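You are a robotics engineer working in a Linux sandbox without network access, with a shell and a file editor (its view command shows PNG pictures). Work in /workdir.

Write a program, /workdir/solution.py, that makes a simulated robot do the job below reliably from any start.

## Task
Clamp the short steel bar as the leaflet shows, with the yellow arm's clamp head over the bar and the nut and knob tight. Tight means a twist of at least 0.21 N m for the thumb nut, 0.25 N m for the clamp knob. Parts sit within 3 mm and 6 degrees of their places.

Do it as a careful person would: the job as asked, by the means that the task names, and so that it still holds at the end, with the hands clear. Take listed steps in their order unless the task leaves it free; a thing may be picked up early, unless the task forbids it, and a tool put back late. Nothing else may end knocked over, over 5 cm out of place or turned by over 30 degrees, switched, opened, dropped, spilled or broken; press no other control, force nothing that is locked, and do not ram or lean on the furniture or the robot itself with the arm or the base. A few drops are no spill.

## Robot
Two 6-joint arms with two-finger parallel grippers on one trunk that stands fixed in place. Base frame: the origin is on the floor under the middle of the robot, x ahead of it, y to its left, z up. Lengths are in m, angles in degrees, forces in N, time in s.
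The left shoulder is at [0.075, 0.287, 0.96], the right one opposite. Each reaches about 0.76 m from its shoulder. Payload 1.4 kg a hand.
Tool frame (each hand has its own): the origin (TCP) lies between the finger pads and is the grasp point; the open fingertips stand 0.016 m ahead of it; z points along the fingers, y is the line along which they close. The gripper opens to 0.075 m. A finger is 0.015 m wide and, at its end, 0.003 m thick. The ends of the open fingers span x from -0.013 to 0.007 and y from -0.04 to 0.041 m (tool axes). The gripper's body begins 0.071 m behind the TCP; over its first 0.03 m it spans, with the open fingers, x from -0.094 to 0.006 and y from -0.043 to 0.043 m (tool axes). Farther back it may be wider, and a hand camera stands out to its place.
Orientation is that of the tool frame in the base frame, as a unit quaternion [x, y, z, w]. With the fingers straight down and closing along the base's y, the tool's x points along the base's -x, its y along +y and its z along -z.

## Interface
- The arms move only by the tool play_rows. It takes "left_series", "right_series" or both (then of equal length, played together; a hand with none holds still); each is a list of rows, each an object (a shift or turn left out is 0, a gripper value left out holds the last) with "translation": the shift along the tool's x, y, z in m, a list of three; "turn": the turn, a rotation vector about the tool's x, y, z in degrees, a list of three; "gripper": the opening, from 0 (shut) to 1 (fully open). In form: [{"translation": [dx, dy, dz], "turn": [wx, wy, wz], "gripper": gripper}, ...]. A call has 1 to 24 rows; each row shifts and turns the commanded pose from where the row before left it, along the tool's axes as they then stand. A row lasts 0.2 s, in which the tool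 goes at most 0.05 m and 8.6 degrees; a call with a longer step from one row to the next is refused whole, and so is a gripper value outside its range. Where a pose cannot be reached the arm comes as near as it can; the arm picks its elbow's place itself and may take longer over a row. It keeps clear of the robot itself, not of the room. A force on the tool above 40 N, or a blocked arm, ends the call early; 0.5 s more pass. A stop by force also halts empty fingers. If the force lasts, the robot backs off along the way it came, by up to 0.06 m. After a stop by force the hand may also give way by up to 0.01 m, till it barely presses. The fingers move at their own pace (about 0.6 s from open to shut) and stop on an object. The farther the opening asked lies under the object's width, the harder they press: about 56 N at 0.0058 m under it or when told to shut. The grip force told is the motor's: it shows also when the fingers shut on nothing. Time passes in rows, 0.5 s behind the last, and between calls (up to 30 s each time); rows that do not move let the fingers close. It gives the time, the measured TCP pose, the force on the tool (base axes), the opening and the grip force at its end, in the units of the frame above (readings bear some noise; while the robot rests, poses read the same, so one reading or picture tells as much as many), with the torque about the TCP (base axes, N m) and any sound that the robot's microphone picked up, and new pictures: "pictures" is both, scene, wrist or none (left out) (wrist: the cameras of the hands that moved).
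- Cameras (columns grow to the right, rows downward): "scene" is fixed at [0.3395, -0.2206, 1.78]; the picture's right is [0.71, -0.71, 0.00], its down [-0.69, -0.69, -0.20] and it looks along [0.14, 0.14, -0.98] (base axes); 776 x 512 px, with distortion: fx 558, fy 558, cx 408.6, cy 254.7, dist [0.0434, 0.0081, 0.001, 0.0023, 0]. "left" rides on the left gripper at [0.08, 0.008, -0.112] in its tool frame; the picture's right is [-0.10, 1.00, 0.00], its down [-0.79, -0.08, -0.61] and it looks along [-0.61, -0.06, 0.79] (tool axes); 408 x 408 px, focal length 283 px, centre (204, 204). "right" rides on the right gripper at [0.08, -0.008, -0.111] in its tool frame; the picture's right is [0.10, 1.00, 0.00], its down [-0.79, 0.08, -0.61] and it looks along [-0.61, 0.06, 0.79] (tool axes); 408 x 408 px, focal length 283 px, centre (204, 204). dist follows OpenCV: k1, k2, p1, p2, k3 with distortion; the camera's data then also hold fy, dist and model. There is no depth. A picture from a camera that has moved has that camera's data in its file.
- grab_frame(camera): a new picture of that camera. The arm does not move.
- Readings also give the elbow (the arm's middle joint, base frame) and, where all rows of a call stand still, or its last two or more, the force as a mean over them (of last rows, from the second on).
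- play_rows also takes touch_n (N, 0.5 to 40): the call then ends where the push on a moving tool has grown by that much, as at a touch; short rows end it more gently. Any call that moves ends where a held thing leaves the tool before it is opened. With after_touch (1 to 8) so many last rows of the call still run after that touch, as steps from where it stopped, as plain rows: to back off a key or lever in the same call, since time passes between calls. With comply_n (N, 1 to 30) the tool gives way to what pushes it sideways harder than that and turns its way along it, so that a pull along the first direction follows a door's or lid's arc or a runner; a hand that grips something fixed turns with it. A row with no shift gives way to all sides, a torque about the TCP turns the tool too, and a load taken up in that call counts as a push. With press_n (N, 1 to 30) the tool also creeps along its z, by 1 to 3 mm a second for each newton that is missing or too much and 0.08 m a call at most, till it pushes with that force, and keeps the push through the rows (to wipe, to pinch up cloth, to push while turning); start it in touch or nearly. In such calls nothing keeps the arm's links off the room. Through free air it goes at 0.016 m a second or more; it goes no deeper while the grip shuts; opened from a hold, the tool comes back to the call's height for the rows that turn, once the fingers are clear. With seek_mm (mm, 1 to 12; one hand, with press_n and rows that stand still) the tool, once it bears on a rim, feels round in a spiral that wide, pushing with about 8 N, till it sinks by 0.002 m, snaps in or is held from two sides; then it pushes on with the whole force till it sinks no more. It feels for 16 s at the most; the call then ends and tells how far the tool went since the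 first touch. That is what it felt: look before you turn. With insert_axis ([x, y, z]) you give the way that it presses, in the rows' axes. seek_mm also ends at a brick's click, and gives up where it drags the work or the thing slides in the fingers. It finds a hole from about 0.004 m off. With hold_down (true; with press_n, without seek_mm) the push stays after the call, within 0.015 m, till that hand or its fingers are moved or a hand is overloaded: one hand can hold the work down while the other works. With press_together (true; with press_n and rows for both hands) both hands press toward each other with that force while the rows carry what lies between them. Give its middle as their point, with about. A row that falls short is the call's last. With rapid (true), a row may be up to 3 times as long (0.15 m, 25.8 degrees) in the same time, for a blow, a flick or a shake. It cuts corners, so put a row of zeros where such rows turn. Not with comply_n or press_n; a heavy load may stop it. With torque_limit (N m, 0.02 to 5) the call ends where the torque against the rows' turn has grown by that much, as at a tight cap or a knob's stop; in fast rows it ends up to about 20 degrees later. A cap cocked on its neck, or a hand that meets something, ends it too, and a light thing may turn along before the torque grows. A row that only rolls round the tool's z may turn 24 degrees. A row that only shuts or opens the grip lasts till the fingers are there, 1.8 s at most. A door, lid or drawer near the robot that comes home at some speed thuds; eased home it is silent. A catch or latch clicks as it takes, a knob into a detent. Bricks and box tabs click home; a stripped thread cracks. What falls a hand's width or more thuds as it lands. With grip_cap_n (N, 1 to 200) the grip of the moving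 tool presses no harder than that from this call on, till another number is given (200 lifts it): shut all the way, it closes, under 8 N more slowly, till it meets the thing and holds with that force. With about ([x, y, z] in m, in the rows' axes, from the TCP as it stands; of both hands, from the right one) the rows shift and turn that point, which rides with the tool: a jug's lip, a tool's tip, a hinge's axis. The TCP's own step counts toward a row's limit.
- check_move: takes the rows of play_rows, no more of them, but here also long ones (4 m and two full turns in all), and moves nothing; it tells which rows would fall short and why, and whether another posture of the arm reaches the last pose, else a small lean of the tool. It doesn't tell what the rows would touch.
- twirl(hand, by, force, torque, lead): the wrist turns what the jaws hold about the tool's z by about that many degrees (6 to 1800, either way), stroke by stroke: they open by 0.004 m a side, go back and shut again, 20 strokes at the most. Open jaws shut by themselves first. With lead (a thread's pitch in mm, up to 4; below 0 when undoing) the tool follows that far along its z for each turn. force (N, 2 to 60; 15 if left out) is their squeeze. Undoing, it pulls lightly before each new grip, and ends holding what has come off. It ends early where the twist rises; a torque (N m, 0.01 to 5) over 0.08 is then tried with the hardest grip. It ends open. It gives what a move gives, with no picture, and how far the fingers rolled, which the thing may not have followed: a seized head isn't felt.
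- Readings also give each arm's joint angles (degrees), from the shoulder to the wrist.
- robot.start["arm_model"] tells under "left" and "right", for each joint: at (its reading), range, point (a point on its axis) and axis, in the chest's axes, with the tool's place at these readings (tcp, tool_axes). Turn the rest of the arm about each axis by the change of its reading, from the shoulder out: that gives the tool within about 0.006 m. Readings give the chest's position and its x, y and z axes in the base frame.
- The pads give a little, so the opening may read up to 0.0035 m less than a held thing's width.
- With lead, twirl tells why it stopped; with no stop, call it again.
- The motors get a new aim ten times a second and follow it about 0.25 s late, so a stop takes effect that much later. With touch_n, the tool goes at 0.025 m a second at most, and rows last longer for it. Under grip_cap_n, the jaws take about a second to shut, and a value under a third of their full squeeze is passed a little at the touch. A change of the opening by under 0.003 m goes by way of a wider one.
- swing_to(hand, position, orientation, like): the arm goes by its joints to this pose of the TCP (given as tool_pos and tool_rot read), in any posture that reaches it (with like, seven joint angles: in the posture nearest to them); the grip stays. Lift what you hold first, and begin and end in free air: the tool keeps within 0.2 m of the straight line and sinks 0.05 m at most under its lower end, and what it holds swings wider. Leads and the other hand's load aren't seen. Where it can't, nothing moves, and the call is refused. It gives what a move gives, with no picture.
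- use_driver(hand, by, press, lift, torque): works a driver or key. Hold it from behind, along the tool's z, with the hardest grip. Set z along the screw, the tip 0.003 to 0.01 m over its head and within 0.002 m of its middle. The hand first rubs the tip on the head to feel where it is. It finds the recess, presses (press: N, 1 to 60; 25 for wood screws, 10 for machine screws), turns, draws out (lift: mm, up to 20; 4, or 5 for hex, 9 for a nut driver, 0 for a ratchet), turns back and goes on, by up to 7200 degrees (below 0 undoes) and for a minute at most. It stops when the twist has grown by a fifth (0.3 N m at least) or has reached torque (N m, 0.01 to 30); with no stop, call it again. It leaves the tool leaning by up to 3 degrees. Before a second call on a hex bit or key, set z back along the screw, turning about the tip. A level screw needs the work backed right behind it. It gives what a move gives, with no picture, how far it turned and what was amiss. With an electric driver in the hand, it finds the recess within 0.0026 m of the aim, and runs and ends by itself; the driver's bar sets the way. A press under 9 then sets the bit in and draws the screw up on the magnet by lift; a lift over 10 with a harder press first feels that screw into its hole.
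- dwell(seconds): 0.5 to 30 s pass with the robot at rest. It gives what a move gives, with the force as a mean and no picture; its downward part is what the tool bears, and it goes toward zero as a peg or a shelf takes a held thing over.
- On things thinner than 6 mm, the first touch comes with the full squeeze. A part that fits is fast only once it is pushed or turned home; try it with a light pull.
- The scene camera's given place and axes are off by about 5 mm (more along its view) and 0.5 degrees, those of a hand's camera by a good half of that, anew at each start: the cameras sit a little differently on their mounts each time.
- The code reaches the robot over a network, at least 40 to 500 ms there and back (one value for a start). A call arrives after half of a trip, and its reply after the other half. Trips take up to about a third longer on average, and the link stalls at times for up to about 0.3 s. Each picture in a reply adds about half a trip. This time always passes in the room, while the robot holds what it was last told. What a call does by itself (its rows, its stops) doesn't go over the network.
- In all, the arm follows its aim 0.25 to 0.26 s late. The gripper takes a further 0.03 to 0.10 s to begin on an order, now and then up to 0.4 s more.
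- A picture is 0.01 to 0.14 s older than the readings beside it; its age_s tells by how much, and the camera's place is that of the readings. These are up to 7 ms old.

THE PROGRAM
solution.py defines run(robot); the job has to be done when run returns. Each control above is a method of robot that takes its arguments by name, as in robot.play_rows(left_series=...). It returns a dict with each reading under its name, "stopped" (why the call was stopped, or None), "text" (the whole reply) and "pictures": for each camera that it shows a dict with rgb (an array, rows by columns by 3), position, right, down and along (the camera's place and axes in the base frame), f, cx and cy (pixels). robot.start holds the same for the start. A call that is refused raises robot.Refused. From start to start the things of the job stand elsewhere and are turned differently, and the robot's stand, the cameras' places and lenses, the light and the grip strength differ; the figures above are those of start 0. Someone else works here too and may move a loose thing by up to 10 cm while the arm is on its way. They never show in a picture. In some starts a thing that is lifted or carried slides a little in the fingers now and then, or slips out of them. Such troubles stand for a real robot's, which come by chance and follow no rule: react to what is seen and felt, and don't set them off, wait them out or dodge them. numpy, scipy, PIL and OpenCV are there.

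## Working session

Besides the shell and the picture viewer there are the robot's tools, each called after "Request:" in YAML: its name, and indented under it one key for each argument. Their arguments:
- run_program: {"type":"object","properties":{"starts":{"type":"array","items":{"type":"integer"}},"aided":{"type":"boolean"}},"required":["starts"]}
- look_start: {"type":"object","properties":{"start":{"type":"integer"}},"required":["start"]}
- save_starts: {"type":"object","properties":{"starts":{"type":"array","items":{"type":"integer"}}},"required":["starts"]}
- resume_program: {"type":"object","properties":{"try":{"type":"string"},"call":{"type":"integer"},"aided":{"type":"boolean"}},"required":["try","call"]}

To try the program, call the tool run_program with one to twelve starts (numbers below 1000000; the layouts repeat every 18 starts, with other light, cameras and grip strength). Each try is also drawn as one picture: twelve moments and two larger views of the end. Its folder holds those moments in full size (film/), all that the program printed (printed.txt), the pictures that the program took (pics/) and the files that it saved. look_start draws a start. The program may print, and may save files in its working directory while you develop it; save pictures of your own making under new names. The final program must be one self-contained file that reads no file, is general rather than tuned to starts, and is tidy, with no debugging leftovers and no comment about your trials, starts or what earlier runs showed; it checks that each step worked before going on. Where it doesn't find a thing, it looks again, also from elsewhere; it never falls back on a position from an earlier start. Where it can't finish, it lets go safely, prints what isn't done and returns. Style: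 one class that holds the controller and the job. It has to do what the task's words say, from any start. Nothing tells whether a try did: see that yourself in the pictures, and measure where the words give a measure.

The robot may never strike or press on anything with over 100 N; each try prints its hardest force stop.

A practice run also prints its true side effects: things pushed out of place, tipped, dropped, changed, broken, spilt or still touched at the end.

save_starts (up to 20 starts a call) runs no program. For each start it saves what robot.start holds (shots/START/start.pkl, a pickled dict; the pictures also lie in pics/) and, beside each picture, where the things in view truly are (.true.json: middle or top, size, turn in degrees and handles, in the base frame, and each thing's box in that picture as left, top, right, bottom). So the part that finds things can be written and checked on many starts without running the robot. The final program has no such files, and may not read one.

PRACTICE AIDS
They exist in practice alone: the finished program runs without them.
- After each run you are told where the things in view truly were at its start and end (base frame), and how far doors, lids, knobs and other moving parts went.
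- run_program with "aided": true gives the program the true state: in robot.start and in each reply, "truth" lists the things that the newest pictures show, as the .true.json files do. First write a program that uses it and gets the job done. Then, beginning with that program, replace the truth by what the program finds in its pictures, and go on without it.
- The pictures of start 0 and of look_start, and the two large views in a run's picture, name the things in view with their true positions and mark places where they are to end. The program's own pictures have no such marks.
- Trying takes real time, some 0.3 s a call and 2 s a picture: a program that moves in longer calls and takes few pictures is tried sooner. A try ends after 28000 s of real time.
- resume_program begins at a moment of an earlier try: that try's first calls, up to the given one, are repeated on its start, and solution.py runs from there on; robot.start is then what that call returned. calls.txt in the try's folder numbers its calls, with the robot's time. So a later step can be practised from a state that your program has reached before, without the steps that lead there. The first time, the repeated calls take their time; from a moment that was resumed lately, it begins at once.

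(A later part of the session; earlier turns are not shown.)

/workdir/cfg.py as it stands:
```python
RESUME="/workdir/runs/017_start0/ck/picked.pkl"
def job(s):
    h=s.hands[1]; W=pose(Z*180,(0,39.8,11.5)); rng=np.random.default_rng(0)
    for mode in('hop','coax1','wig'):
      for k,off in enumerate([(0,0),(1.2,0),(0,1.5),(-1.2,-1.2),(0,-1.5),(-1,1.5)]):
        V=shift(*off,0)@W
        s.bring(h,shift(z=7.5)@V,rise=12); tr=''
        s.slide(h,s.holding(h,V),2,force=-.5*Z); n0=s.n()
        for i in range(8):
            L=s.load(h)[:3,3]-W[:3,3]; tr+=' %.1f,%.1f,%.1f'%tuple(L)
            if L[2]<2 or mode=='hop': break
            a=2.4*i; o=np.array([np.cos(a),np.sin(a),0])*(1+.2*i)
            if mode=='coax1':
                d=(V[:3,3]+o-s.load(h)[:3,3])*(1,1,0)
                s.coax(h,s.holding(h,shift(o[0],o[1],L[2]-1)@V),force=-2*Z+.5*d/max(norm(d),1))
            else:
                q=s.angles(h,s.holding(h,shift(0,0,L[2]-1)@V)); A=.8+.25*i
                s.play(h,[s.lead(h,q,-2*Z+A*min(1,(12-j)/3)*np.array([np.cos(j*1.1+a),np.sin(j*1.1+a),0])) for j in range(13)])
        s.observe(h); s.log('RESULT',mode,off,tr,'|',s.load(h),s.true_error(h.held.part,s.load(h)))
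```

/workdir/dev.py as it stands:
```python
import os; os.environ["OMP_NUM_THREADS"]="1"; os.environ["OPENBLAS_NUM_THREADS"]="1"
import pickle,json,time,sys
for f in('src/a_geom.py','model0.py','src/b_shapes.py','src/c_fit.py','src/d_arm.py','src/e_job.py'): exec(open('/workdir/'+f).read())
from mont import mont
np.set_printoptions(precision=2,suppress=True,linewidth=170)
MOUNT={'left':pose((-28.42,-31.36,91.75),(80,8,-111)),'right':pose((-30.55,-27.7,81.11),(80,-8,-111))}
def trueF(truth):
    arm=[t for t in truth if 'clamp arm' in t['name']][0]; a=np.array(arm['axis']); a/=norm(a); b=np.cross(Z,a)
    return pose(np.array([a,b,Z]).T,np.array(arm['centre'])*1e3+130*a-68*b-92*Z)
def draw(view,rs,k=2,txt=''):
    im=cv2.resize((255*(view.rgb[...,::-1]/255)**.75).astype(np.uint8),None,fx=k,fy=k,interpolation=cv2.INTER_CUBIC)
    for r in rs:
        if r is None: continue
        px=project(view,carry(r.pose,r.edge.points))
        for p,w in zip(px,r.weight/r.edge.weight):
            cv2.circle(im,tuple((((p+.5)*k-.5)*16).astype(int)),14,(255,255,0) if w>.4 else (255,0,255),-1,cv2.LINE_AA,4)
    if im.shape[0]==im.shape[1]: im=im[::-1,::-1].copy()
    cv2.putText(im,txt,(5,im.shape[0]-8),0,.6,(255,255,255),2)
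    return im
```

```bash
cd /workdir && ls && wc -l src/*.py harness.py cfg.py && cat src/a_geom.py src/b_shapes.py
```

```text
__pycache__
ba.py
base.py
cams.pkl
cfg.py
col.py
crop.py
dev.py
e.py
fing.pkl
g.py
guard.pkl
harness.py
kin.py
lay.py
m
model0.py
mont.py
o
obs.pkl
pics
rect.py
runs
shots
solution.py
src
start0
t.py
t2.py
t3.py
t4.py
t5.py
t6.py
t7.py
t8.py
v
  147 src/a_geom.py
  104 src/b_shapes.py
  251 src/c_fit.py
   62 src/d_arm.py
  599 src/e_job.py
  143 harness.py
   19 cfg.py
 1325 total
"""Builds the bar clamp as its leaflet shows.

Lengths are in mm and angles in degrees.  A pose is a 4 x 4 matrix; a twist is a small turn followed
by a small shift, six numbers in the axes of the pose that it changes.
"""
from types import SimpleNamespace as Record

import cv2
import numpy as np
from numpy.linalg import inv, norm
from scipy.ndimage import gaussian_filter1d
from scipy.optimize import least_squares
from scipy.spatial import ConvexHull
from scipy.spatial.transform import Rotation

X, Y, Z = np.eye(3)


# ---------------------------------------------------------------- poses

def pose(turn=(0, 0, 0), at=(0, 0, 0)):
    """A pose from a rotation (matrix or vector) and a place."""
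    T = np.eye(4)
    T[:3, :3] = turn if np.ndim(turn) == 2 else cv2.Rodrigues(np.radians(np.array(turn, float)))[0]
    T[:3, 3] = at
    return T


def shift(x=0.0, y=0.0, z=0.0):
    return pose(at=(x, y, z))


def twisted(T, twist):
    return T @ pose(twist[:3], twist[3:])


def twist_between(A, B):
    D = inv(A) @ B
    return np.r_[Rotation.from_matrix(D[:3, :3]).as_rotvec(degrees=True), D[:3, 3]]


def carry(T, points):
    """Points given in the frame T, or in each of a stack of frames."""
    turned_points = np.asarray(points, float) @ np.swapaxes(T[..., :3, :3], -1, -2)
    return turned_points + (T[:3, 3] if T.ndim == 2 else T[..., None, :3, 3])


def adjoint(T):
    """Takes twists in the axes of T to the axes that T is given in."""
    R = T[:3, :3]
    return np.block([[R, np.zeros((3, 3))], [np.radians(np.cross(T[:3, 3], R.T).T), R]])


def spread(turn, move, about=np.eye(4)):
    """The covariance of a twist that scatters so much in the axes of the pose `about`."""
    A = adjoint(about)
    return A @ np.diag(np.r_[np.ones(3) * turn, np.ones(3) * move] ** 2) @ A.T


def heading(vector):
    return np.degrees(np.arctan2(vector[1], vector[0]))


def wrapped(angle, period=360):
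    return (angle + period / 2) % period - period / 2


def lattice(*axes):
    return np.stack(np.meshgrid(*axes, indexing="ij"), -1).reshape(-1, len(axes)).astype(float)


# ---------------------------------------------------------------- convex solids

def solid(corners, colour, step=3.0):
    """The hull of some corners, with its faces and with points along its edges."""
    corners = np.asarray(corners, float)
    hull = ConvexHull(corners)
    _, first, face = np.unique(hull.equations.round(4) + 0.0, axis=0, return_index=True, return_inverse=True)
    face = face.ravel()
    points, tangents, sides = [], [], []
    for i, (triangle, neighbours) in enumerate(zip(hull.simplices, hull.neighbors)):
        for k, j in enumerate(neighbours):
            if face[i] < face[j]:
                a, b = corners[np.delete(triangle, k)]
                n = max(1, round(norm(b - a) / step))
                points += [a + (b - a) * (m + 0.5) / n for m in range(n)]
                tangents += [(b - a) / norm(b - a)] * n
                sides += [(face[i], face[j])] * n
    planes, sides = hull.equations[first], np.array(sides)
    middle = (corners.min(0) + corners.max(0)) / 2
    return Record(corners=corners, colour=colour, planes=planes, middle=middle, half=corners.max(0) - middle,
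                  radius=norm(corners - middle, axis=1).max(), points=np.array(points),
                  tangents=np.array(tangents), sides=sides,
                  sharp=(planes[sides[:, 0], :3] * planes[sides[:, 1], :3]).sum(1) < 0.85)


def box(xs, ys, zs, colour, step=3.0):
    return solid(lattice(xs, ys, zs), colour, step)


def turned(profile, colour, at=(0, 0), lying=False, facets=24):
    """A round solid from (radius, height) pairs, upright or lying along y."""
    angle = np.arange(facets) * 2 * np.pi / facets
    corners = np.vstack([np.c_[at[0] + 1.005 * r * np.cos(angle), at[1] + 1.005 * r * np.sin(angle),
                               np.full(facets, h)] for r, h in profile])
    return solid(corners[:, [0, 2, 1]] if lying else corners, colour, 2.5)


def disc(radius, height, colour, at=(0, 0)):
    """A flat round mark, as the mouth of a hole."""
    return turned([(radius, height - 0.3), (radius, height + 0.05)], colour, at, facets=16)


def cast(bodies, rays):
    """Follows rays from the camera into (solids, pose) pairs: depth, colour and normal of the first hit."""
    depth = np.full(len(rays), np.inf)
    colours = np.full(len(rays), "", object)
    normals = np.zeros((len(rays), 3))
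    length = norm(rays, axis=1)
    for solids, T in bodies:
        eye, local = inv(T)[:3, 3], rays @ T[:3, :3]
        for s in solids:
            to = s.middle - eye
            near = np.flatnonzero(to @ to - (np.maximum(local @ to, 0) / length) ** 2 < s.radius ** 2)
            if len(near):
                slope = local[near] @ s.planes[:, :3].T + 1e-12
                reach = -(s.planes[:, :3] @ eye + s.planes[:, 3]) / slope
                entries = np.where(slope < 0, reach, -np.inf)
                entry = entries.max(1)
                hit = (entry < np.where(slope > 0, reach, np.inf).min(1)) & (entry > 1) & (entry < depth[near])
                depth[near[hit]], colours[near[hit]] = entry[hit], s.colour
                normals[near[hit]] = s.planes[entries[hit].argmax(1), :3] @ T[:3, :3].T
    return depth, colours, normals


def room(points, bodies):
    """How far points lie outside the boxes round the solids of (solids, pose) pairs."""
    flat, least = points.reshape(-1, 3), np.full(points.size // 3, 90.0)
    for solids, T in bodies:
        local = carry(inv(T), flat)
        low, high = local.min(0) - 90, local.max(0) + 90
        for s in solids:
            if (s.middle + s.half > low).all() and (s.middle - s.half < high).all():
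                x, y, z = (np.abs(local - s.middle) - s.half).T
                outside = np.sqrt(np.maximum(x, 0) ** 2 + np.maximum(y, 0) ** 2 + np.maximum(z, 0) ** 2)
                least = np.minimum(least, outside + np.minimum(np.maximum(np.maximum(x, y), z), 0))
    return least.reshape(points.shape[:-1])
# ---------------------------------------------------------------- what the things look like
# The fixture's frame lies on the table under the clamp head's working place: x along the bridge, y toward it.
# A part's frame lies in the middle of its underside.

COLOURS = {"": (70, 85, 64), "plate": (95, 88, 73), "red": (138, 38, 20), "yellow": (175, 150, 8),
           "white": (175, 160, 135), "dark": (42, 40, 36), "steel": (140, 135, 113), "wood": (122, 88, 50),
           "blue": (30, 60, 100), "orange": (185, 70, 20), "brass": (150, 110, 30), "cherry": (170, 43, 26),
           "hand": (45, 43, 40), "finger": (55, 52, 48), "hole": (0, 0, 0)}
PLATE_TOP, PARKED, PIN_HOLE, DOWEL, STUD = 12, -130.2, 115.2, -78, -110


def fixture_solids():
    solids = [box((-190, 90), (-135, 135), (0, PLATE_TOP), "plate", 4),
              box((-142.6, -57.7), (-115.3, -95.4), (11, 12.1), "dark"),
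              turned([(3.5, 11), (3.5, 25), (2.5, 26)], "steel", (0, DOWEL), facets=16),
              turned([(3.85, 11), (3.85, 46), (2.85, 47)], "steel", (0, STUD), facets=16),
              box((-190, 90), (100.1, 130.3), (78.6, 104), "red", 4), disc(4.5, 104, "hole", (0, PIN_HOLE))]
    solids += [box(xs, (100.1, 130.3), (11, 79.6), "red", 4) for xs in ((-190, -160.3), (60.3, 90))]
    for x, y in lattice((-172.5, 72.5), (-117.5, 70)):
        solids += [turned([(8.3, 11), (8.3, 13)], "white", (x, y), facets=16),
                   solid([(x + 6.7 * np.cos(a), y + 6.7 * np.sin(a), z)
                          for a in np.radians(np.arange(40, 400, 60)) for z in (12, 17.6)], "dark")]
    for side in (-1, 1):
        solids.append(box((24.3 * side, 27.9 * side), (99.9, 130.5), (79.6, 104.2), "white"))
        for y in (-38, 38):
            solids += [box((23.15 * side, 27.8 * side), (y - 17.7, y + 17.7), (11, 16.4), "plate"),
                       box((-27.8, 27.8), (y + 13.15 * side, y + 17.7 * side), (11, 16.4), "plate")]
    return solids


def carriage_solids(x=0):
    return [box((x - 23.9, x + 23.9), (91.5, 139), (71, 116.2), "yellow"), disc(4.5, 116.2, "hole", (x, PIN_HOLE)),
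            box((x - 11.4, x + 11.4), (10, 100), (79.5, 101.4), "yellow"),
            turned([(19.8, 72.8), (19.8, 104.5)], "yellow", (x, 0), facets=32),
            turned([(11.85, 103.5), (11.85, 115.3), (10.35, 116.8)], "steel", (x, 0)), disc(8.4, 116.8, "hole", (x, 0))]


def finger_solids(opening, colour, pad=0):
    """Both fingers in the tool's frame, made thicker all round by `pad`."""
    levels = [(16.3 + pad, -6, 5.3, 3), (-13.3, -27.7, 7.6, 6.6), (-49.9, -45, 11.6, 17.7), (-70, -60, 14, 24)]
    return [solid([(x, side * (opening / 2 + y), z) for z, back, front, thick in pair
                   for x in (back - pad, front + pad) for y in (-pad, thick + pad)], colour, 2 + 50 * pad)
            for side in (-1, 1) for pair in zip(levels, levels[1:])]


FIXTURE, CARRIAGE = fixture_solids(), carriage_solids()
BENCH = [box((-2000, 2000), (-2000, 2000), (-100, 0), "", 2000)]
TRUNK = [box((-300, x), ys, (0, z), "", 2000)
         for x, ys, z in ((170, (-385, 385), 845), (125, (240, 360), 1010), (125, (-360, -240), 1010))]
HAND = [box((-100, 115), (-70, 70), (-260, 20), "", 2000)]
STAGING = [(-75, -65), (-135, -75), (-245, -120), (-330, -50), (145, -85), (145, 75)]
PALM = [box((-100, 14), (-75, 75), (-105, -63), "hand", 200)]
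PAD = np.array([-1.5, 0, 8])


def hand_balls(opening):
    """Balls (x, y, z, radius) that take in a hand with its camera and wrist, in the tool's frame."""
    fingers = [(x, side * (opening / 2 + thick / 2), z, radius)
               for z, back, front, thick, radius in ((15, -4.5, 4, 3, 2), (8, -10, 4.5, 4, 3), (0, -15, 4, 5, 4),
                                                     (-12, -23, 4, 7, 6), (-25, -28, 4, 11, 9), (-40, -33, 3, 15, 13))
               for x in np.linspace(back, front, 3) for side in (-1, 1)]
    palm = [(*p, 24) for p in lattice((-82, -44, -6), (-1, -0.4, 0.4, 1), (-68,)) * (1, max(36, opening / 2 + 12), 1)]
    stalk = [(x, 0, -116, 22) for x in (10, 45)] + [(88, 0, -120, 36)]
    wrist = [(-44, 0, z, 50) for z in (-110, -150, -190, -235)]
    return np.array(fingers + palm + stalk + wrist)


def grip(point, closing, lean, width):
    """A way to hold a part: the pads at a point, closing level along a heading, the fingers leaning from upright."""
    tool = pose(Z * (closing - 90), point) @ pose(Y * (180 - lean)) @ pose(at=-PAD)
    return Record(tool=tool, lean=lean, width=width, point=np.array(point, float))


def kind(colour, weight, solids, turns, rests, styles, raised=0):
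    """A kind of part: the turns that leave it looking the same, the ways it can lie, and the ways to hold it."""
    corners = np.vstack([s.corners for s in solids])
    low, high = corners.min(0), corners.max(0)
    rests = [shift(z=raised)] + [shift(z=-carry(pose(turn), corners)[:, 2].min()) @ pose(turn) for turn in rests]
    grips = [grip(point, closing, lean, width) for point, closing, width in styles for lean in range(-40, 70, 10)]
    return Record(colour=colour, weight=weight, solids=solids, turns=np.array(turns), rests=rests, grips=grips,
                  middle=(low + high) / 2, size=high - low, corners=corners, round=len(turns) == 36,
                  contrast=0.5 if colour == "steel" else 1)


def part_kinds():
    halves, rounds = [pose(), pose(Z * 180)], [pose(Z * a) for a in range(0, 360, 10)]
    rolls = [shift(z=12.5) @ pose(Y * a) @ shift(z=-12.5) @ half for a in range(0, 360, 15) for half in halves]
    vee = [solid([(side * x, y, z) for y in (-12.5, 12.5)
                  for x, z in ((0, 0), (22.5, 0), (22.5, 29.6), (17.3, 29.6), (0, 12.2))], "blue", 2) for side in (-1, 1)]
    stop = [box((-14, 14), (-32, 32), (0, 26), "orange", 2)] + [disc(4.9, 26, "hole", (0, y)) for y in (-16, 16)]
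    nut = [turned([(14, 0), (14, 15)], "brass"), disc(4.4, 15, "hole")]
    bar = [turned([(12.45, -59.7), (12.45, 59.7)], "steel", (0, 12.5), lying=True)]
    pin = [turned([(10.8, 30), (10.8, 48), (8.8, 50)], "cherry"), turned([(3, 0), (4, 1.5), (4, 31)], "steel", facets=16)]
    ram = [turned([(6, 0), (7, 1), (7, 71), (6, 72)], "steel", facets=16)]
    knob = [turned([(20, 0), (20, 20)], "dark", facets=32), turned([(18.8, 19), (18.8, 27.3)], "dark", facets=32)]
    return {"vee block": kind("blue", 1.8, vee, halves, [X * 90, Y * 90, X * 180],
                              [((0, 0, 18), 0, 45), ((14, 0, 13), 90, 25), ((-14, 0, 13), 90, 25)]),
            "end stop": kind("orange", 2.0, stop, halves, [Y * 90, X * 90], [((0, 0, 15), 0, 28)]),
            "thumb nut": kind("brass", 0.6, nut, rounds, [X * 90], [((0, 0, 11.5), 0, 28)]),
            "steel bar": kind("steel", 4.5, bar, rolls, [0 * Z], [((0, 0, 12.5), 0, 25)], raised=7.7),
            "index pin": kind("cherry", 0.3, pin, rounds, [X * 90, X * 180], [((0, 0, 43), 0, 22)]),
            "ram": kind("steel", 0.8, ram, rounds, [X * 90], [((0, 0, 66), 0, 14)]),
            "clamp knob": kind("dark", 0.6, knob, rounds, [X * 90], [((0, 0, 14), 0, 40)]),
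            "holder": kind("wood", 0, [box((-50, 50), (-16, 16), (0, 32), "wood")], halves, [], [])}
```

```bash
cd /workdir && cat src/c_fit.py src/d_arm.py
```

```text
# ---------------------------------------------------------------- fitting shapes to pictures

EDGE_NOISE = 1.0


def view_of(picture):
    """A picture with its lens distortion taken out, and the camera's pose as the robot tells it."""
    f, centre = picture["f"], np.array([picture["cx"], picture["cy"]]) - 0.5
    rgb = np.ascontiguousarray(picture["rgb"])
    if "dist" in picture:
        lens = np.array([[f, 0, centre[0]], [0, picture["fy"], centre[1]], [0, 0, 1]])
        plain = np.array([[f, 0, centre[0]], [0, f, centre[1]], [0, 0, 1]])
        rgb = cv2.undistort(rgb, lens, np.array(picture["dist"], float), None, plain)
    axes = Rotation.from_matrix(np.c_[picture["right"], picture["down"], picture["along"]]).as_matrix()
    return Record(rgb=cv2.GaussianBlur(rgb.astype(np.float32), (0, 0), 0.6), f=f, centre=centre,
                  size=np.array(rgb.shape[1::-1]), told=pose(axes, 1000 * np.array(picture["position"])))


def project(view, points):
    return points[..., :2] / np.maximum(points[..., 2:], 1) * view.f + view.centre


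def rays_through(view, pixels):
    return np.c_[(pixels - view.centre) / view.f, np.ones(len(pixels))]


def within(view, pixels, margin=0):
    return ((pixels >= margin) & (pixels <= view.size - 1 - margin)).all(-1)


def sample(image, pixels):
    pixels = pixels.astype(np.float32)
    return cv2.remap(image, pixels[..., 0], pixels[..., 1], cv2.INTER_LINEAR, borderMode=cv2.BORDER_REPLICATE)


def tone(rgb):
    """Log colour as brightness, red against green, and blue against both."""
    return np.log(rgb + 12) @ np.array([[0.5, 1.2, -0.5], [0.6, -1.2, -0.5], [0.2, 0.0, 1.0]], np.float32)


def flow(view, T, points):
    """Pixels of a body's points, and how they move with a twist of the body."""
    c = carry(T, points)
    lens = np.zeros((len(c), 2, 3))
    lens[:, 0, 0] = lens[:, 1, 1] = view.f / c[:, 2]
    lens[:, :, 2] = -view.f * c[:, :2] / c[:, 2:] ** 2
    along = lens @ T[:3, :3]
    return project(view, c), np.concatenate([np.radians(np.cross(points[:, None], along)), along], 2)


def outline(view, solids, T, others, up):
    """The edge points of a body that a camera can see, with the step of colour to expect at each."""
    eye = inv(T)[:3, 3]
    keep = []
    for s in solids:
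        facing = (s.planes[:, :3] @ eye + s.planes[:, 3] > 0)[s.sides]
        keep.append((facing[:, 0] != facing[:, 1]) | (s.sharp & facing[:, 0]))
    index = np.flatnonzero(np.concatenate(keep))
    points, tangents = (np.vstack([getattr(s, k) for s in solids])[index] for k in ("points", "tangents"))
    c = carry(T, points)
    pixels = project(view, c)
    along = project(view, carry(T, points + tangents)) - pixels
    ok = np.flatnonzero((c[:, 2] > 20) & within(view, pixels, 4) & (norm(along, axis=1) * c[:, 2] > 0.2 * view.f))
    index, points, c, pixels, along = index[ok], points[ok], c[ok], pixels[ok], along[ok]
    across = along[:, ::-1] * (1, -1) / norm(along, axis=1)[:, None]
    probes = np.vstack([pixels + k * across for k in (0, -1, 1, -3, 3)])
    depth, colours, normals = cast([(solids, T)] + others, rays_through(view, probes))
    colours, light = colours.reshape(5, -1), (normals @ up).reshape(5, -1)
    light[colours == ""] = 1
    shades = np.array([COLOURS[k] for k in colours[1:3].ravel()]).reshape(2, -1, 3) * (0.55 + 0.45 * light[1:3, :, None])
    shades = tone(np.where((colours[1:3] == "hole")[..., None], 0.35 * shades[::-1], shades))
    step = shades[1] - shades[0]
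    normals = normals.reshape(5, -1, 3)
    grazing = ((normals[1:3] * c).sum(2) > -0.4 * norm(c, axis=1)) & (colours[1:3] != "")
    unsure = (norm(step, axis=1) < 0.2) | (grazing | np.isin(colours[1:3], ("steel", "finger"))).any(0)
    step[norm(step, axis=1) < 0.2] = X
    ok = ((depth[:len(c)] > c[:, 2] - 0.8) & ~(colours == "hand").any(0)
          & ((colours[1] != colours[2]) | ((normals[1] * normals[2]).sum(1) < 0.8)))
    return Record(index=index[ok], points=points[ok], across=across[ok], unsure=unsure[ok],
                  step=step[ok], colours=colours[1:3, ok],
                  weight=np.minimum(1, norm(along[ok], axis=1) * 0.75))


def likeness(steps, expected, unsure):
    """From 0 to 1: how well steps of colour that are seen agree with those expected."""
    size = norm(steps, axis=-1)
    trust = np.where(norm(expected[..., 1:], axis=-1, keepdims=True) > 0.15, np.float32([0.25, 1, 1]), np.float32(1))
    steps, expected = steps * trust, expected * trust
    cosine = (steps * expected).sum(-1) / (norm(steps, axis=-1) * norm(expected, axis=-1) + 1e-6)
    cosine = np.where(unsure, np.maximum(np.maximum(cosine, -0.85 * cosine), 0.7), np.maximum(cosine, 0.3))
    return cosine ** 3 * size ** 2 / (size ** 2 + 0.12 ** 2)


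def edges_near(view, edge, pixels, reach):
    """Looks across each edge point for steps in the picture: their offsets and their likeness."""
    offsets = np.arange(-reach - 2, reach + 2.01, 0.5)
    line = pixels[:, None] + offsets[:, None] * edge.across[:, None]
    beside = edge.across[:, None, ::-1] * (1, -1)
    profile = sum(sample(view.rgb, line + k * beside) for k in (-1.2, 0, 1.2)) / 3
    slope = norm(profile[:, 4:] - profile[:, :-4], axis=2)
    before, peak, after = slope[:, :-2], slope[:, 1:-1], slope[:, 2:]
    tones = tone(profile)
    score = likeness(tones[:, 6:] - tones[:, :-6], edge.step[:, None], edge.unsure[:, None])
    score *= (peak > before) & (peak >= after)
    found = offsets[3:-3] + 0.25 * np.clip((after - before) / (2 * peak - before - after + 1e-9), -1, 1)
    best = np.argsort(-score, 1)[:, :max(2, int(reach // 2))]
    return np.take_along_axis(found, best, 1), np.take_along_axis(score, best, 1)


def refine(view, edge, T, prior, firmness, widths):
    """Draws a body's edges onto those in the picture, looking less and less widely."""
    for width in widths:
        pixels, motion = flow(view, T, edge.points)
        J = np.einsum("ni,nij->nj", edge.across, motion)
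        found, score = edges_near(view, edge, pixels, np.ceil(2.5 * width))
        off, twist = twist_between(prior, T), np.zeros(6)
        for _ in range(4):
            miss = found - (J @ twist)[:, None]
            belief = score * np.exp(-0.5 * (miss / width) ** 2)
            total = belief.sum(1)
            aim = (belief * found).sum(1) / (total + 1e-9)
            weight = edge.weight * total / (total + 0.25)
            info = (J.T * weight) @ J / (EDGE_NOISE * max(1, width)) ** 2
            pull = (J.T * weight) @ aim / (EDGE_NOISE * max(1, width)) ** 2
            twist = np.linalg.solve(info + firmness, pull - firmness @ off)
        T = twisted(T, twist)
    off = off + twist
    matched = edge.weight @ belief.max(1)
    return Record(pose=T, info=info, matched=matched, share=matched / edge.weight.sum(), edge=edge,
                  merit=matched - off @ firmness @ off, aim=aim - J @ twist, weight=weight)


def likely_poses(view, edge, T, covariance, count):
    """Tries many poses round T against a blurred chart of the picture's edges and gives the best few."""
    pick = np.unique(np.linspace(0, len(edge.points) - 1, 300).astype(int))
    pixels, motion = flow(view, T, edge.points[pick])
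    tones = cv2.resize(tone(view.rgb), None, fx=0.5, fy=0.5, interpolation=cv2.INTER_AREA)
    low = np.maximum((pixels.min(0) / 2 - 40).astype(int), 0)
    high = (pixels.max(0) / 2 + 40).astype(int)
    slopes = [cv2.Sobel(tones[low[1]:high[1], low[0]:high[0]], -1, *d, ksize=1) for d in ((1, 0), (0, 1))]
    sector = np.round(np.arctan2(edge.across[pick, 1], edge.across[pick, 0]) / (np.pi / 6))
    trend = np.sign(edge.step[pick]) * (np.abs(edge.step[pick]) > (0.35, 0.18, 0.3))
    _, first, kind = np.unique(np.c_[sector % 12, trend, edge.unsure[pick]], axis=0, return_index=True,
                               return_inverse=True)
    charts = []
    for k in pick[first]:
        cos, sin = edge.across[k].tolist()
        steps, side = cos * slopes[0] + sin * slopes[1], cos * slopes[1] - sin * slopes[0]
        power = (steps ** 2).sum(2)
        chart = likeness(steps, edge.step[k].astype(np.float32), edge.unsure[k]) \
            * (power / (power + (side ** 2).sum(2) + 1e-6)) ** 3
        chart = cv2.GaussianBlur(cv2.dilate(chart.astype(np.float32), np.ones((3, 3))), (0, 0), 1.0)
        charts.append(np.pad(chart - cv2.blur(chart, (15, 15)) * 0.7, 1))
    charts, firmness = np.array(charts), inv(covariance)

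    def merit(twists):
        at = ((pixels + np.einsum("nij,kj->kni", motion, twists, optimize=True)) / 2 - low + 1.25).astype(int)
        at = np.clip(at, 0, np.array(charts.shape[:0:-1]) - 1)
        return charts[kind.ravel(), at[..., 1], at[..., 0]] @ edge.weight[pick] \
            - 0.3 * ((twists @ firmness) * twists).sum(1)

    draw, root = np.random.default_rng(0), np.linalg.cholesky(covariance)
    twists = 1.3 * draw.standard_normal((4000, 6)) @ root.T
    grain = np.linalg.cholesky(inv(firmness + np.einsum("nij,nik->jk", motion, motion) / len(pick) / 3 ** 2))
    twists = twists[np.argsort(-merit(twists))[:40]]
    for scale in (1, 0.8, 0.6, 0.4):
        tries = twists[:, None] + scale * draw.standard_normal((40, 30, 6)) @ grain.T
        tries[:, 0] = twists
        twists = tries[np.arange(40), merit(tries.reshape(-1, 6)).reshape(40, 30).argmax(1)]
    chosen = []
    for twist in twists[np.argsort(-merit(twists))]:
        if len(chosen) < count and all(norm(motion @ (twist - other), axis=1).mean() > 3 for other in chosen):
            chosen.append(twist)
    return [twisted(T, twist) for twist in chosen]


def fit(view, solids, prior, covariance, others, up, search=0):
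    """The pose of a body in the camera's axes, near a prior one; None if too little of it is in view."""
    edge, firmness = outline(view, solids, prior, others, up), inv(covariance)
    if len(edge.points) < 8:
        return None
    starts = [prior] + (likely_poses(view, edge, prior, covariance, search) if search else [])
    best = max((refine(view, edge, T, prior, firmness, (4, 2.5, 1.5, 1)) for T in starts), key=lambda r: r.merit)
    edge = outline(view, solids, best.pose, others, up)
    if len(edge.points) < 8:
        return None
    return refine(view, edge, best.pose, prior, firmness, (2, 1.2, 0.8))


# ---------------------------------------------------------------- telling things by colour

HUES = {"table": (-0.27, -0.03), "grey": (0.02, -0.02), "blue": (-0.5, 0.6), "red": (1.3, -0.85),
        "yellow": (0.14, -2.0), "brass": (0.18, -1.05), "orange": (0.9, -1.15), "wood": (0.33, -0.5)}


def colour_masks(view):
    """Which pixels show which colour; the grey of the gripper at the picture's lower edge sets the balance."""
    tones = tone(view.rgb)
    hue = tones[..., 1:] - np.median(tones[-40:, 130:-130, 1:], axis=(0, 1))
    nearest = norm(hue[:, :, None] - np.float32(list(HUES.values())), axis=-1).argmin(-1)
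    masks = {name: nearest == i for i, name in enumerate(HUES)}
    ground = np.median(tones[..., 0][masks["table"]]) if masks["table"].sum() > 500 else np.median(tones[..., 0])
    masks["dark"] = (masks["grey"] | masks["table"]) & (tones[..., 0] < ground - 0.7)
    masks["bright"] = masks["grey"] & (tones[..., 0] > ground + 0.6)
    masks["steel"] = masks["grey"]
    masks["cherry"] = masks["red"] | masks["orange"]
    return masks


def silhouette(view, bodies, grow=0):
    """The pixels that (solids, pose) pairs cover."""
    mask = np.zeros(view.size[::-1], np.uint8)
    for solids, T in bodies:
        for s in solids:
            corners = carry(T, s.points if len(s.points) > 24 else s.corners)
            if (corners[:, 2] > 10).sum() > 2:
                pixels = np.clip(project(view, corners[corners[:, 2] > 10]), -5000, 5000)
                cv2.fillConvexPoly(mask, cv2.convexHull(pixels.round().astype(np.int32)), 1)
    return cv2.dilate(mask, np.ones((2 * grow + 1,) * 2, np.uint8)) > 0


def on_level(view, camera, pixels, height):
    """Where the rays through pixels meet a level plane; far away for those that rise."""
    rays = rays_through(view, pixels) @ camera[:3, :3].T
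    return camera[:3, 3] + rays * ((height - camera[2, 3]) / np.minimum(rays[:, 2:], -1e-3))


def guess_fixture(view, masks, camera):
    """The level pose that lays the red bridge, the yellow arm and the grey plate best on their colours, and how well."""
    rows, columns = np.nonzero(masks["red"])
    seeds = np.unique((on_level(view, camera, np.c_[columns, rows], 95)[:, :2] / 10).round(), axis=0) * 10
    seeds = seeds[norm(seeds - camera[:2, 3], axis=1) < 700]
    if not len(seeds):
        return 0, None
    seeds = seeds[::1 + len(seeds) // 200]
    marks = [("red", 2, lattice(np.r_[-175, -90:90:25], (PIN_HOLE,), (92,))),
             ("red", -1, lattice(range(-175, 90, 40), (PIN_HOLE - 60, PIN_HOLE + 50), (104,))),
             ("yellow", 3, lattice((PARKED,), range(0, 130, 20), (92,))),
             ("grey", 0.5, lattice(range(-170, 90, 60), (-120, -70, -20), (PLATE_TOP,))),
             ("table", 0.5, lattice((-215, 115), range(-120, 90, 50), (0,)))]
    turns = np.array([pose(Z * yaw) @ shift(-x, -PIN_HOLE) for yaw in range(0, 360, 5) for x in (-70, 40)])
    poses = np.repeat(turns[None], len(seeds), 0)
    poses[..., :2, 3] += seeds[:, None]
    poses, score = poses.reshape(-1, 4, 4), 0
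    for colour, weight, points in marks:
        chart = cv2.GaussianBlur(np.pad(masks[colour].astype(np.float32), 1), (0, 0), 2.5)
        pixels = np.clip(project(view, carry(inv(camera) @ poses, points)) + 1.5, 0, view.size + 1).astype(int)
        score = score + weight * (chart[pixels[..., 1], pixels[..., 0]] * within(view, pixels - 1)).sum(1)
    return score.max(), poses[score.argmax()]
# ---------------------------------------------------------------- an arm's geometry

AXES = np.array([Z, Y, Y, Y, X, Z])
LINKS = np.array([(20, 0, 0), (0, 0, 264), (0, 0, 252.25), (0, 0, 73.7), (0, 0, 0), (44, 0, 166.4)])
SPINS = [np.pad(np.cross(np.eye(3), axis), (0, 1)) for axis in AXES]
REACHES = [pose(at=link) for link in LINKS]
SOFTNESS = np.degrees(1 / np.array([80, 80, 80, 14, 11, 10]))  # degrees that a joint gives for each N m
FRICTION = np.array([0.25, 0.9, 0.7, 0.6, 0.4, 0.35])  # degrees that a moving joint trails its aim
RANGES = np.array([(-140, 140), (-85, 115), (0, 158), (-72, 99), (-85, 85), (-115, 115)])


def frames(angles):
    """From the shoulder: the frame of each joint and, last, that of the tool; also for a stack of postures."""
    turn = np.radians(np.asarray(angles, float).T)[..., None, None]
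    chain = [np.broadcast_to(np.eye(4), turn.shape[1:-2] + (4, 4))]
    for spin, link, angle in zip(SPINS, REACHES, turn):
        chain.append(chain[-1] @ (np.eye(4) + np.sin(angle) * spin + (1 - np.cos(angle)) * (spin @ spin)) @ link)
    return np.array(chain)


def angles_for(T):
    """The joint angles for tool poses given from the shoulder; a pose out of reach gives a straight elbow."""
    x, z = T[..., :3, 0], T[..., :3, 2]
    wrist = T[..., :3, 3] - T[..., :3, :3] @ LINKS[5]
    swing = np.arctan2(wrist[..., 1], wrist[..., 0])
    out = np.stack([np.cos(swing), np.sin(swing), 0 * swing], -1)
    pitch = np.arctan2((z * out).sum(-1), z[..., 2]) % (2 * np.pi)
    upper, fore, short = LINKS[1:4, 2]
    r = (wrist * out).sum(-1) - LINKS[0, 0] - short * np.sin(pitch)
    h = wrist[..., 2] - short * np.cos(pitch)
    elbow = np.arccos(np.clip((r * r + h * h - upper ** 2 - fore ** 2) / (2 * upper * fore), -1, 1))
    lift = np.arctan2(r, h) - np.arctan2(fore * np.sin(elbow), upper + fore * np.cos(elbow))
    unrolled = np.cos(pitch)[..., None] * out - np.sin(pitch)[..., None] * Z
    return np.degrees(np.stack([swing, lift, elbow, pitch - lift - elbow, np.arcsin(np.cross(z, out)[..., 2]),
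                                np.arctan2((np.cross(unrolled, x) * z).sum(-1), (unrolled * x).sum(-1))], -1))


def off_body(tools):
    """How far tool poses, as the robot reads them, are from those that it refuses for meeting its own body."""
    balls = np.array([(-5, 0, -6, 38), (-50, 15, -66, 49), (-50, -15, -66, 49), (-46, 0, -132, 57), (88, 0, -104, 17)])
    return (room(carry(tools, balls[:, :3]), [(TRUNK, np.eye(4))]) - balls[:, 3]).min(-1)


def jacobian(chain):
    """The twist of the tool for a degree of each joint."""
    tool = inv(chain[-1])
    return np.array([adjoint(tool @ joint)[:, :3] @ axis for joint, axis in zip(chain, AXES)]).T


def leverage(chain, force, torque=0 * Z):
    """The torque on each joint, in N m, of a force and a torque at the tool, both in the shoulder's axes."""
    axes, arms = np.einsum("nij,nj->ni", chain[:6, :3, :3], AXES), (chain[6, :3, 3] - chain[:6, :3, 3]) / 1000
    return (axes * (np.cross(arms, force) + torque)).sum(1)


def rows_between(A, B):
    """As few rows as will take the tool from one pose to another."""
    whole = twist_between(A, B)
    count = 1 + int(max(norm(whole[:3]) / 8.4, norm(whole[3:]) / 49))
    poses = [twisted(A, whole * i / count) for i in range(count + 1)]
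    twists = [twist_between(*pair) for pair in zip(poses, poses[1:])]
    return [{"turn": twist[:3].tolist(), "translation": (twist[3:] / 1000).tolist()} for twist in twists]
```

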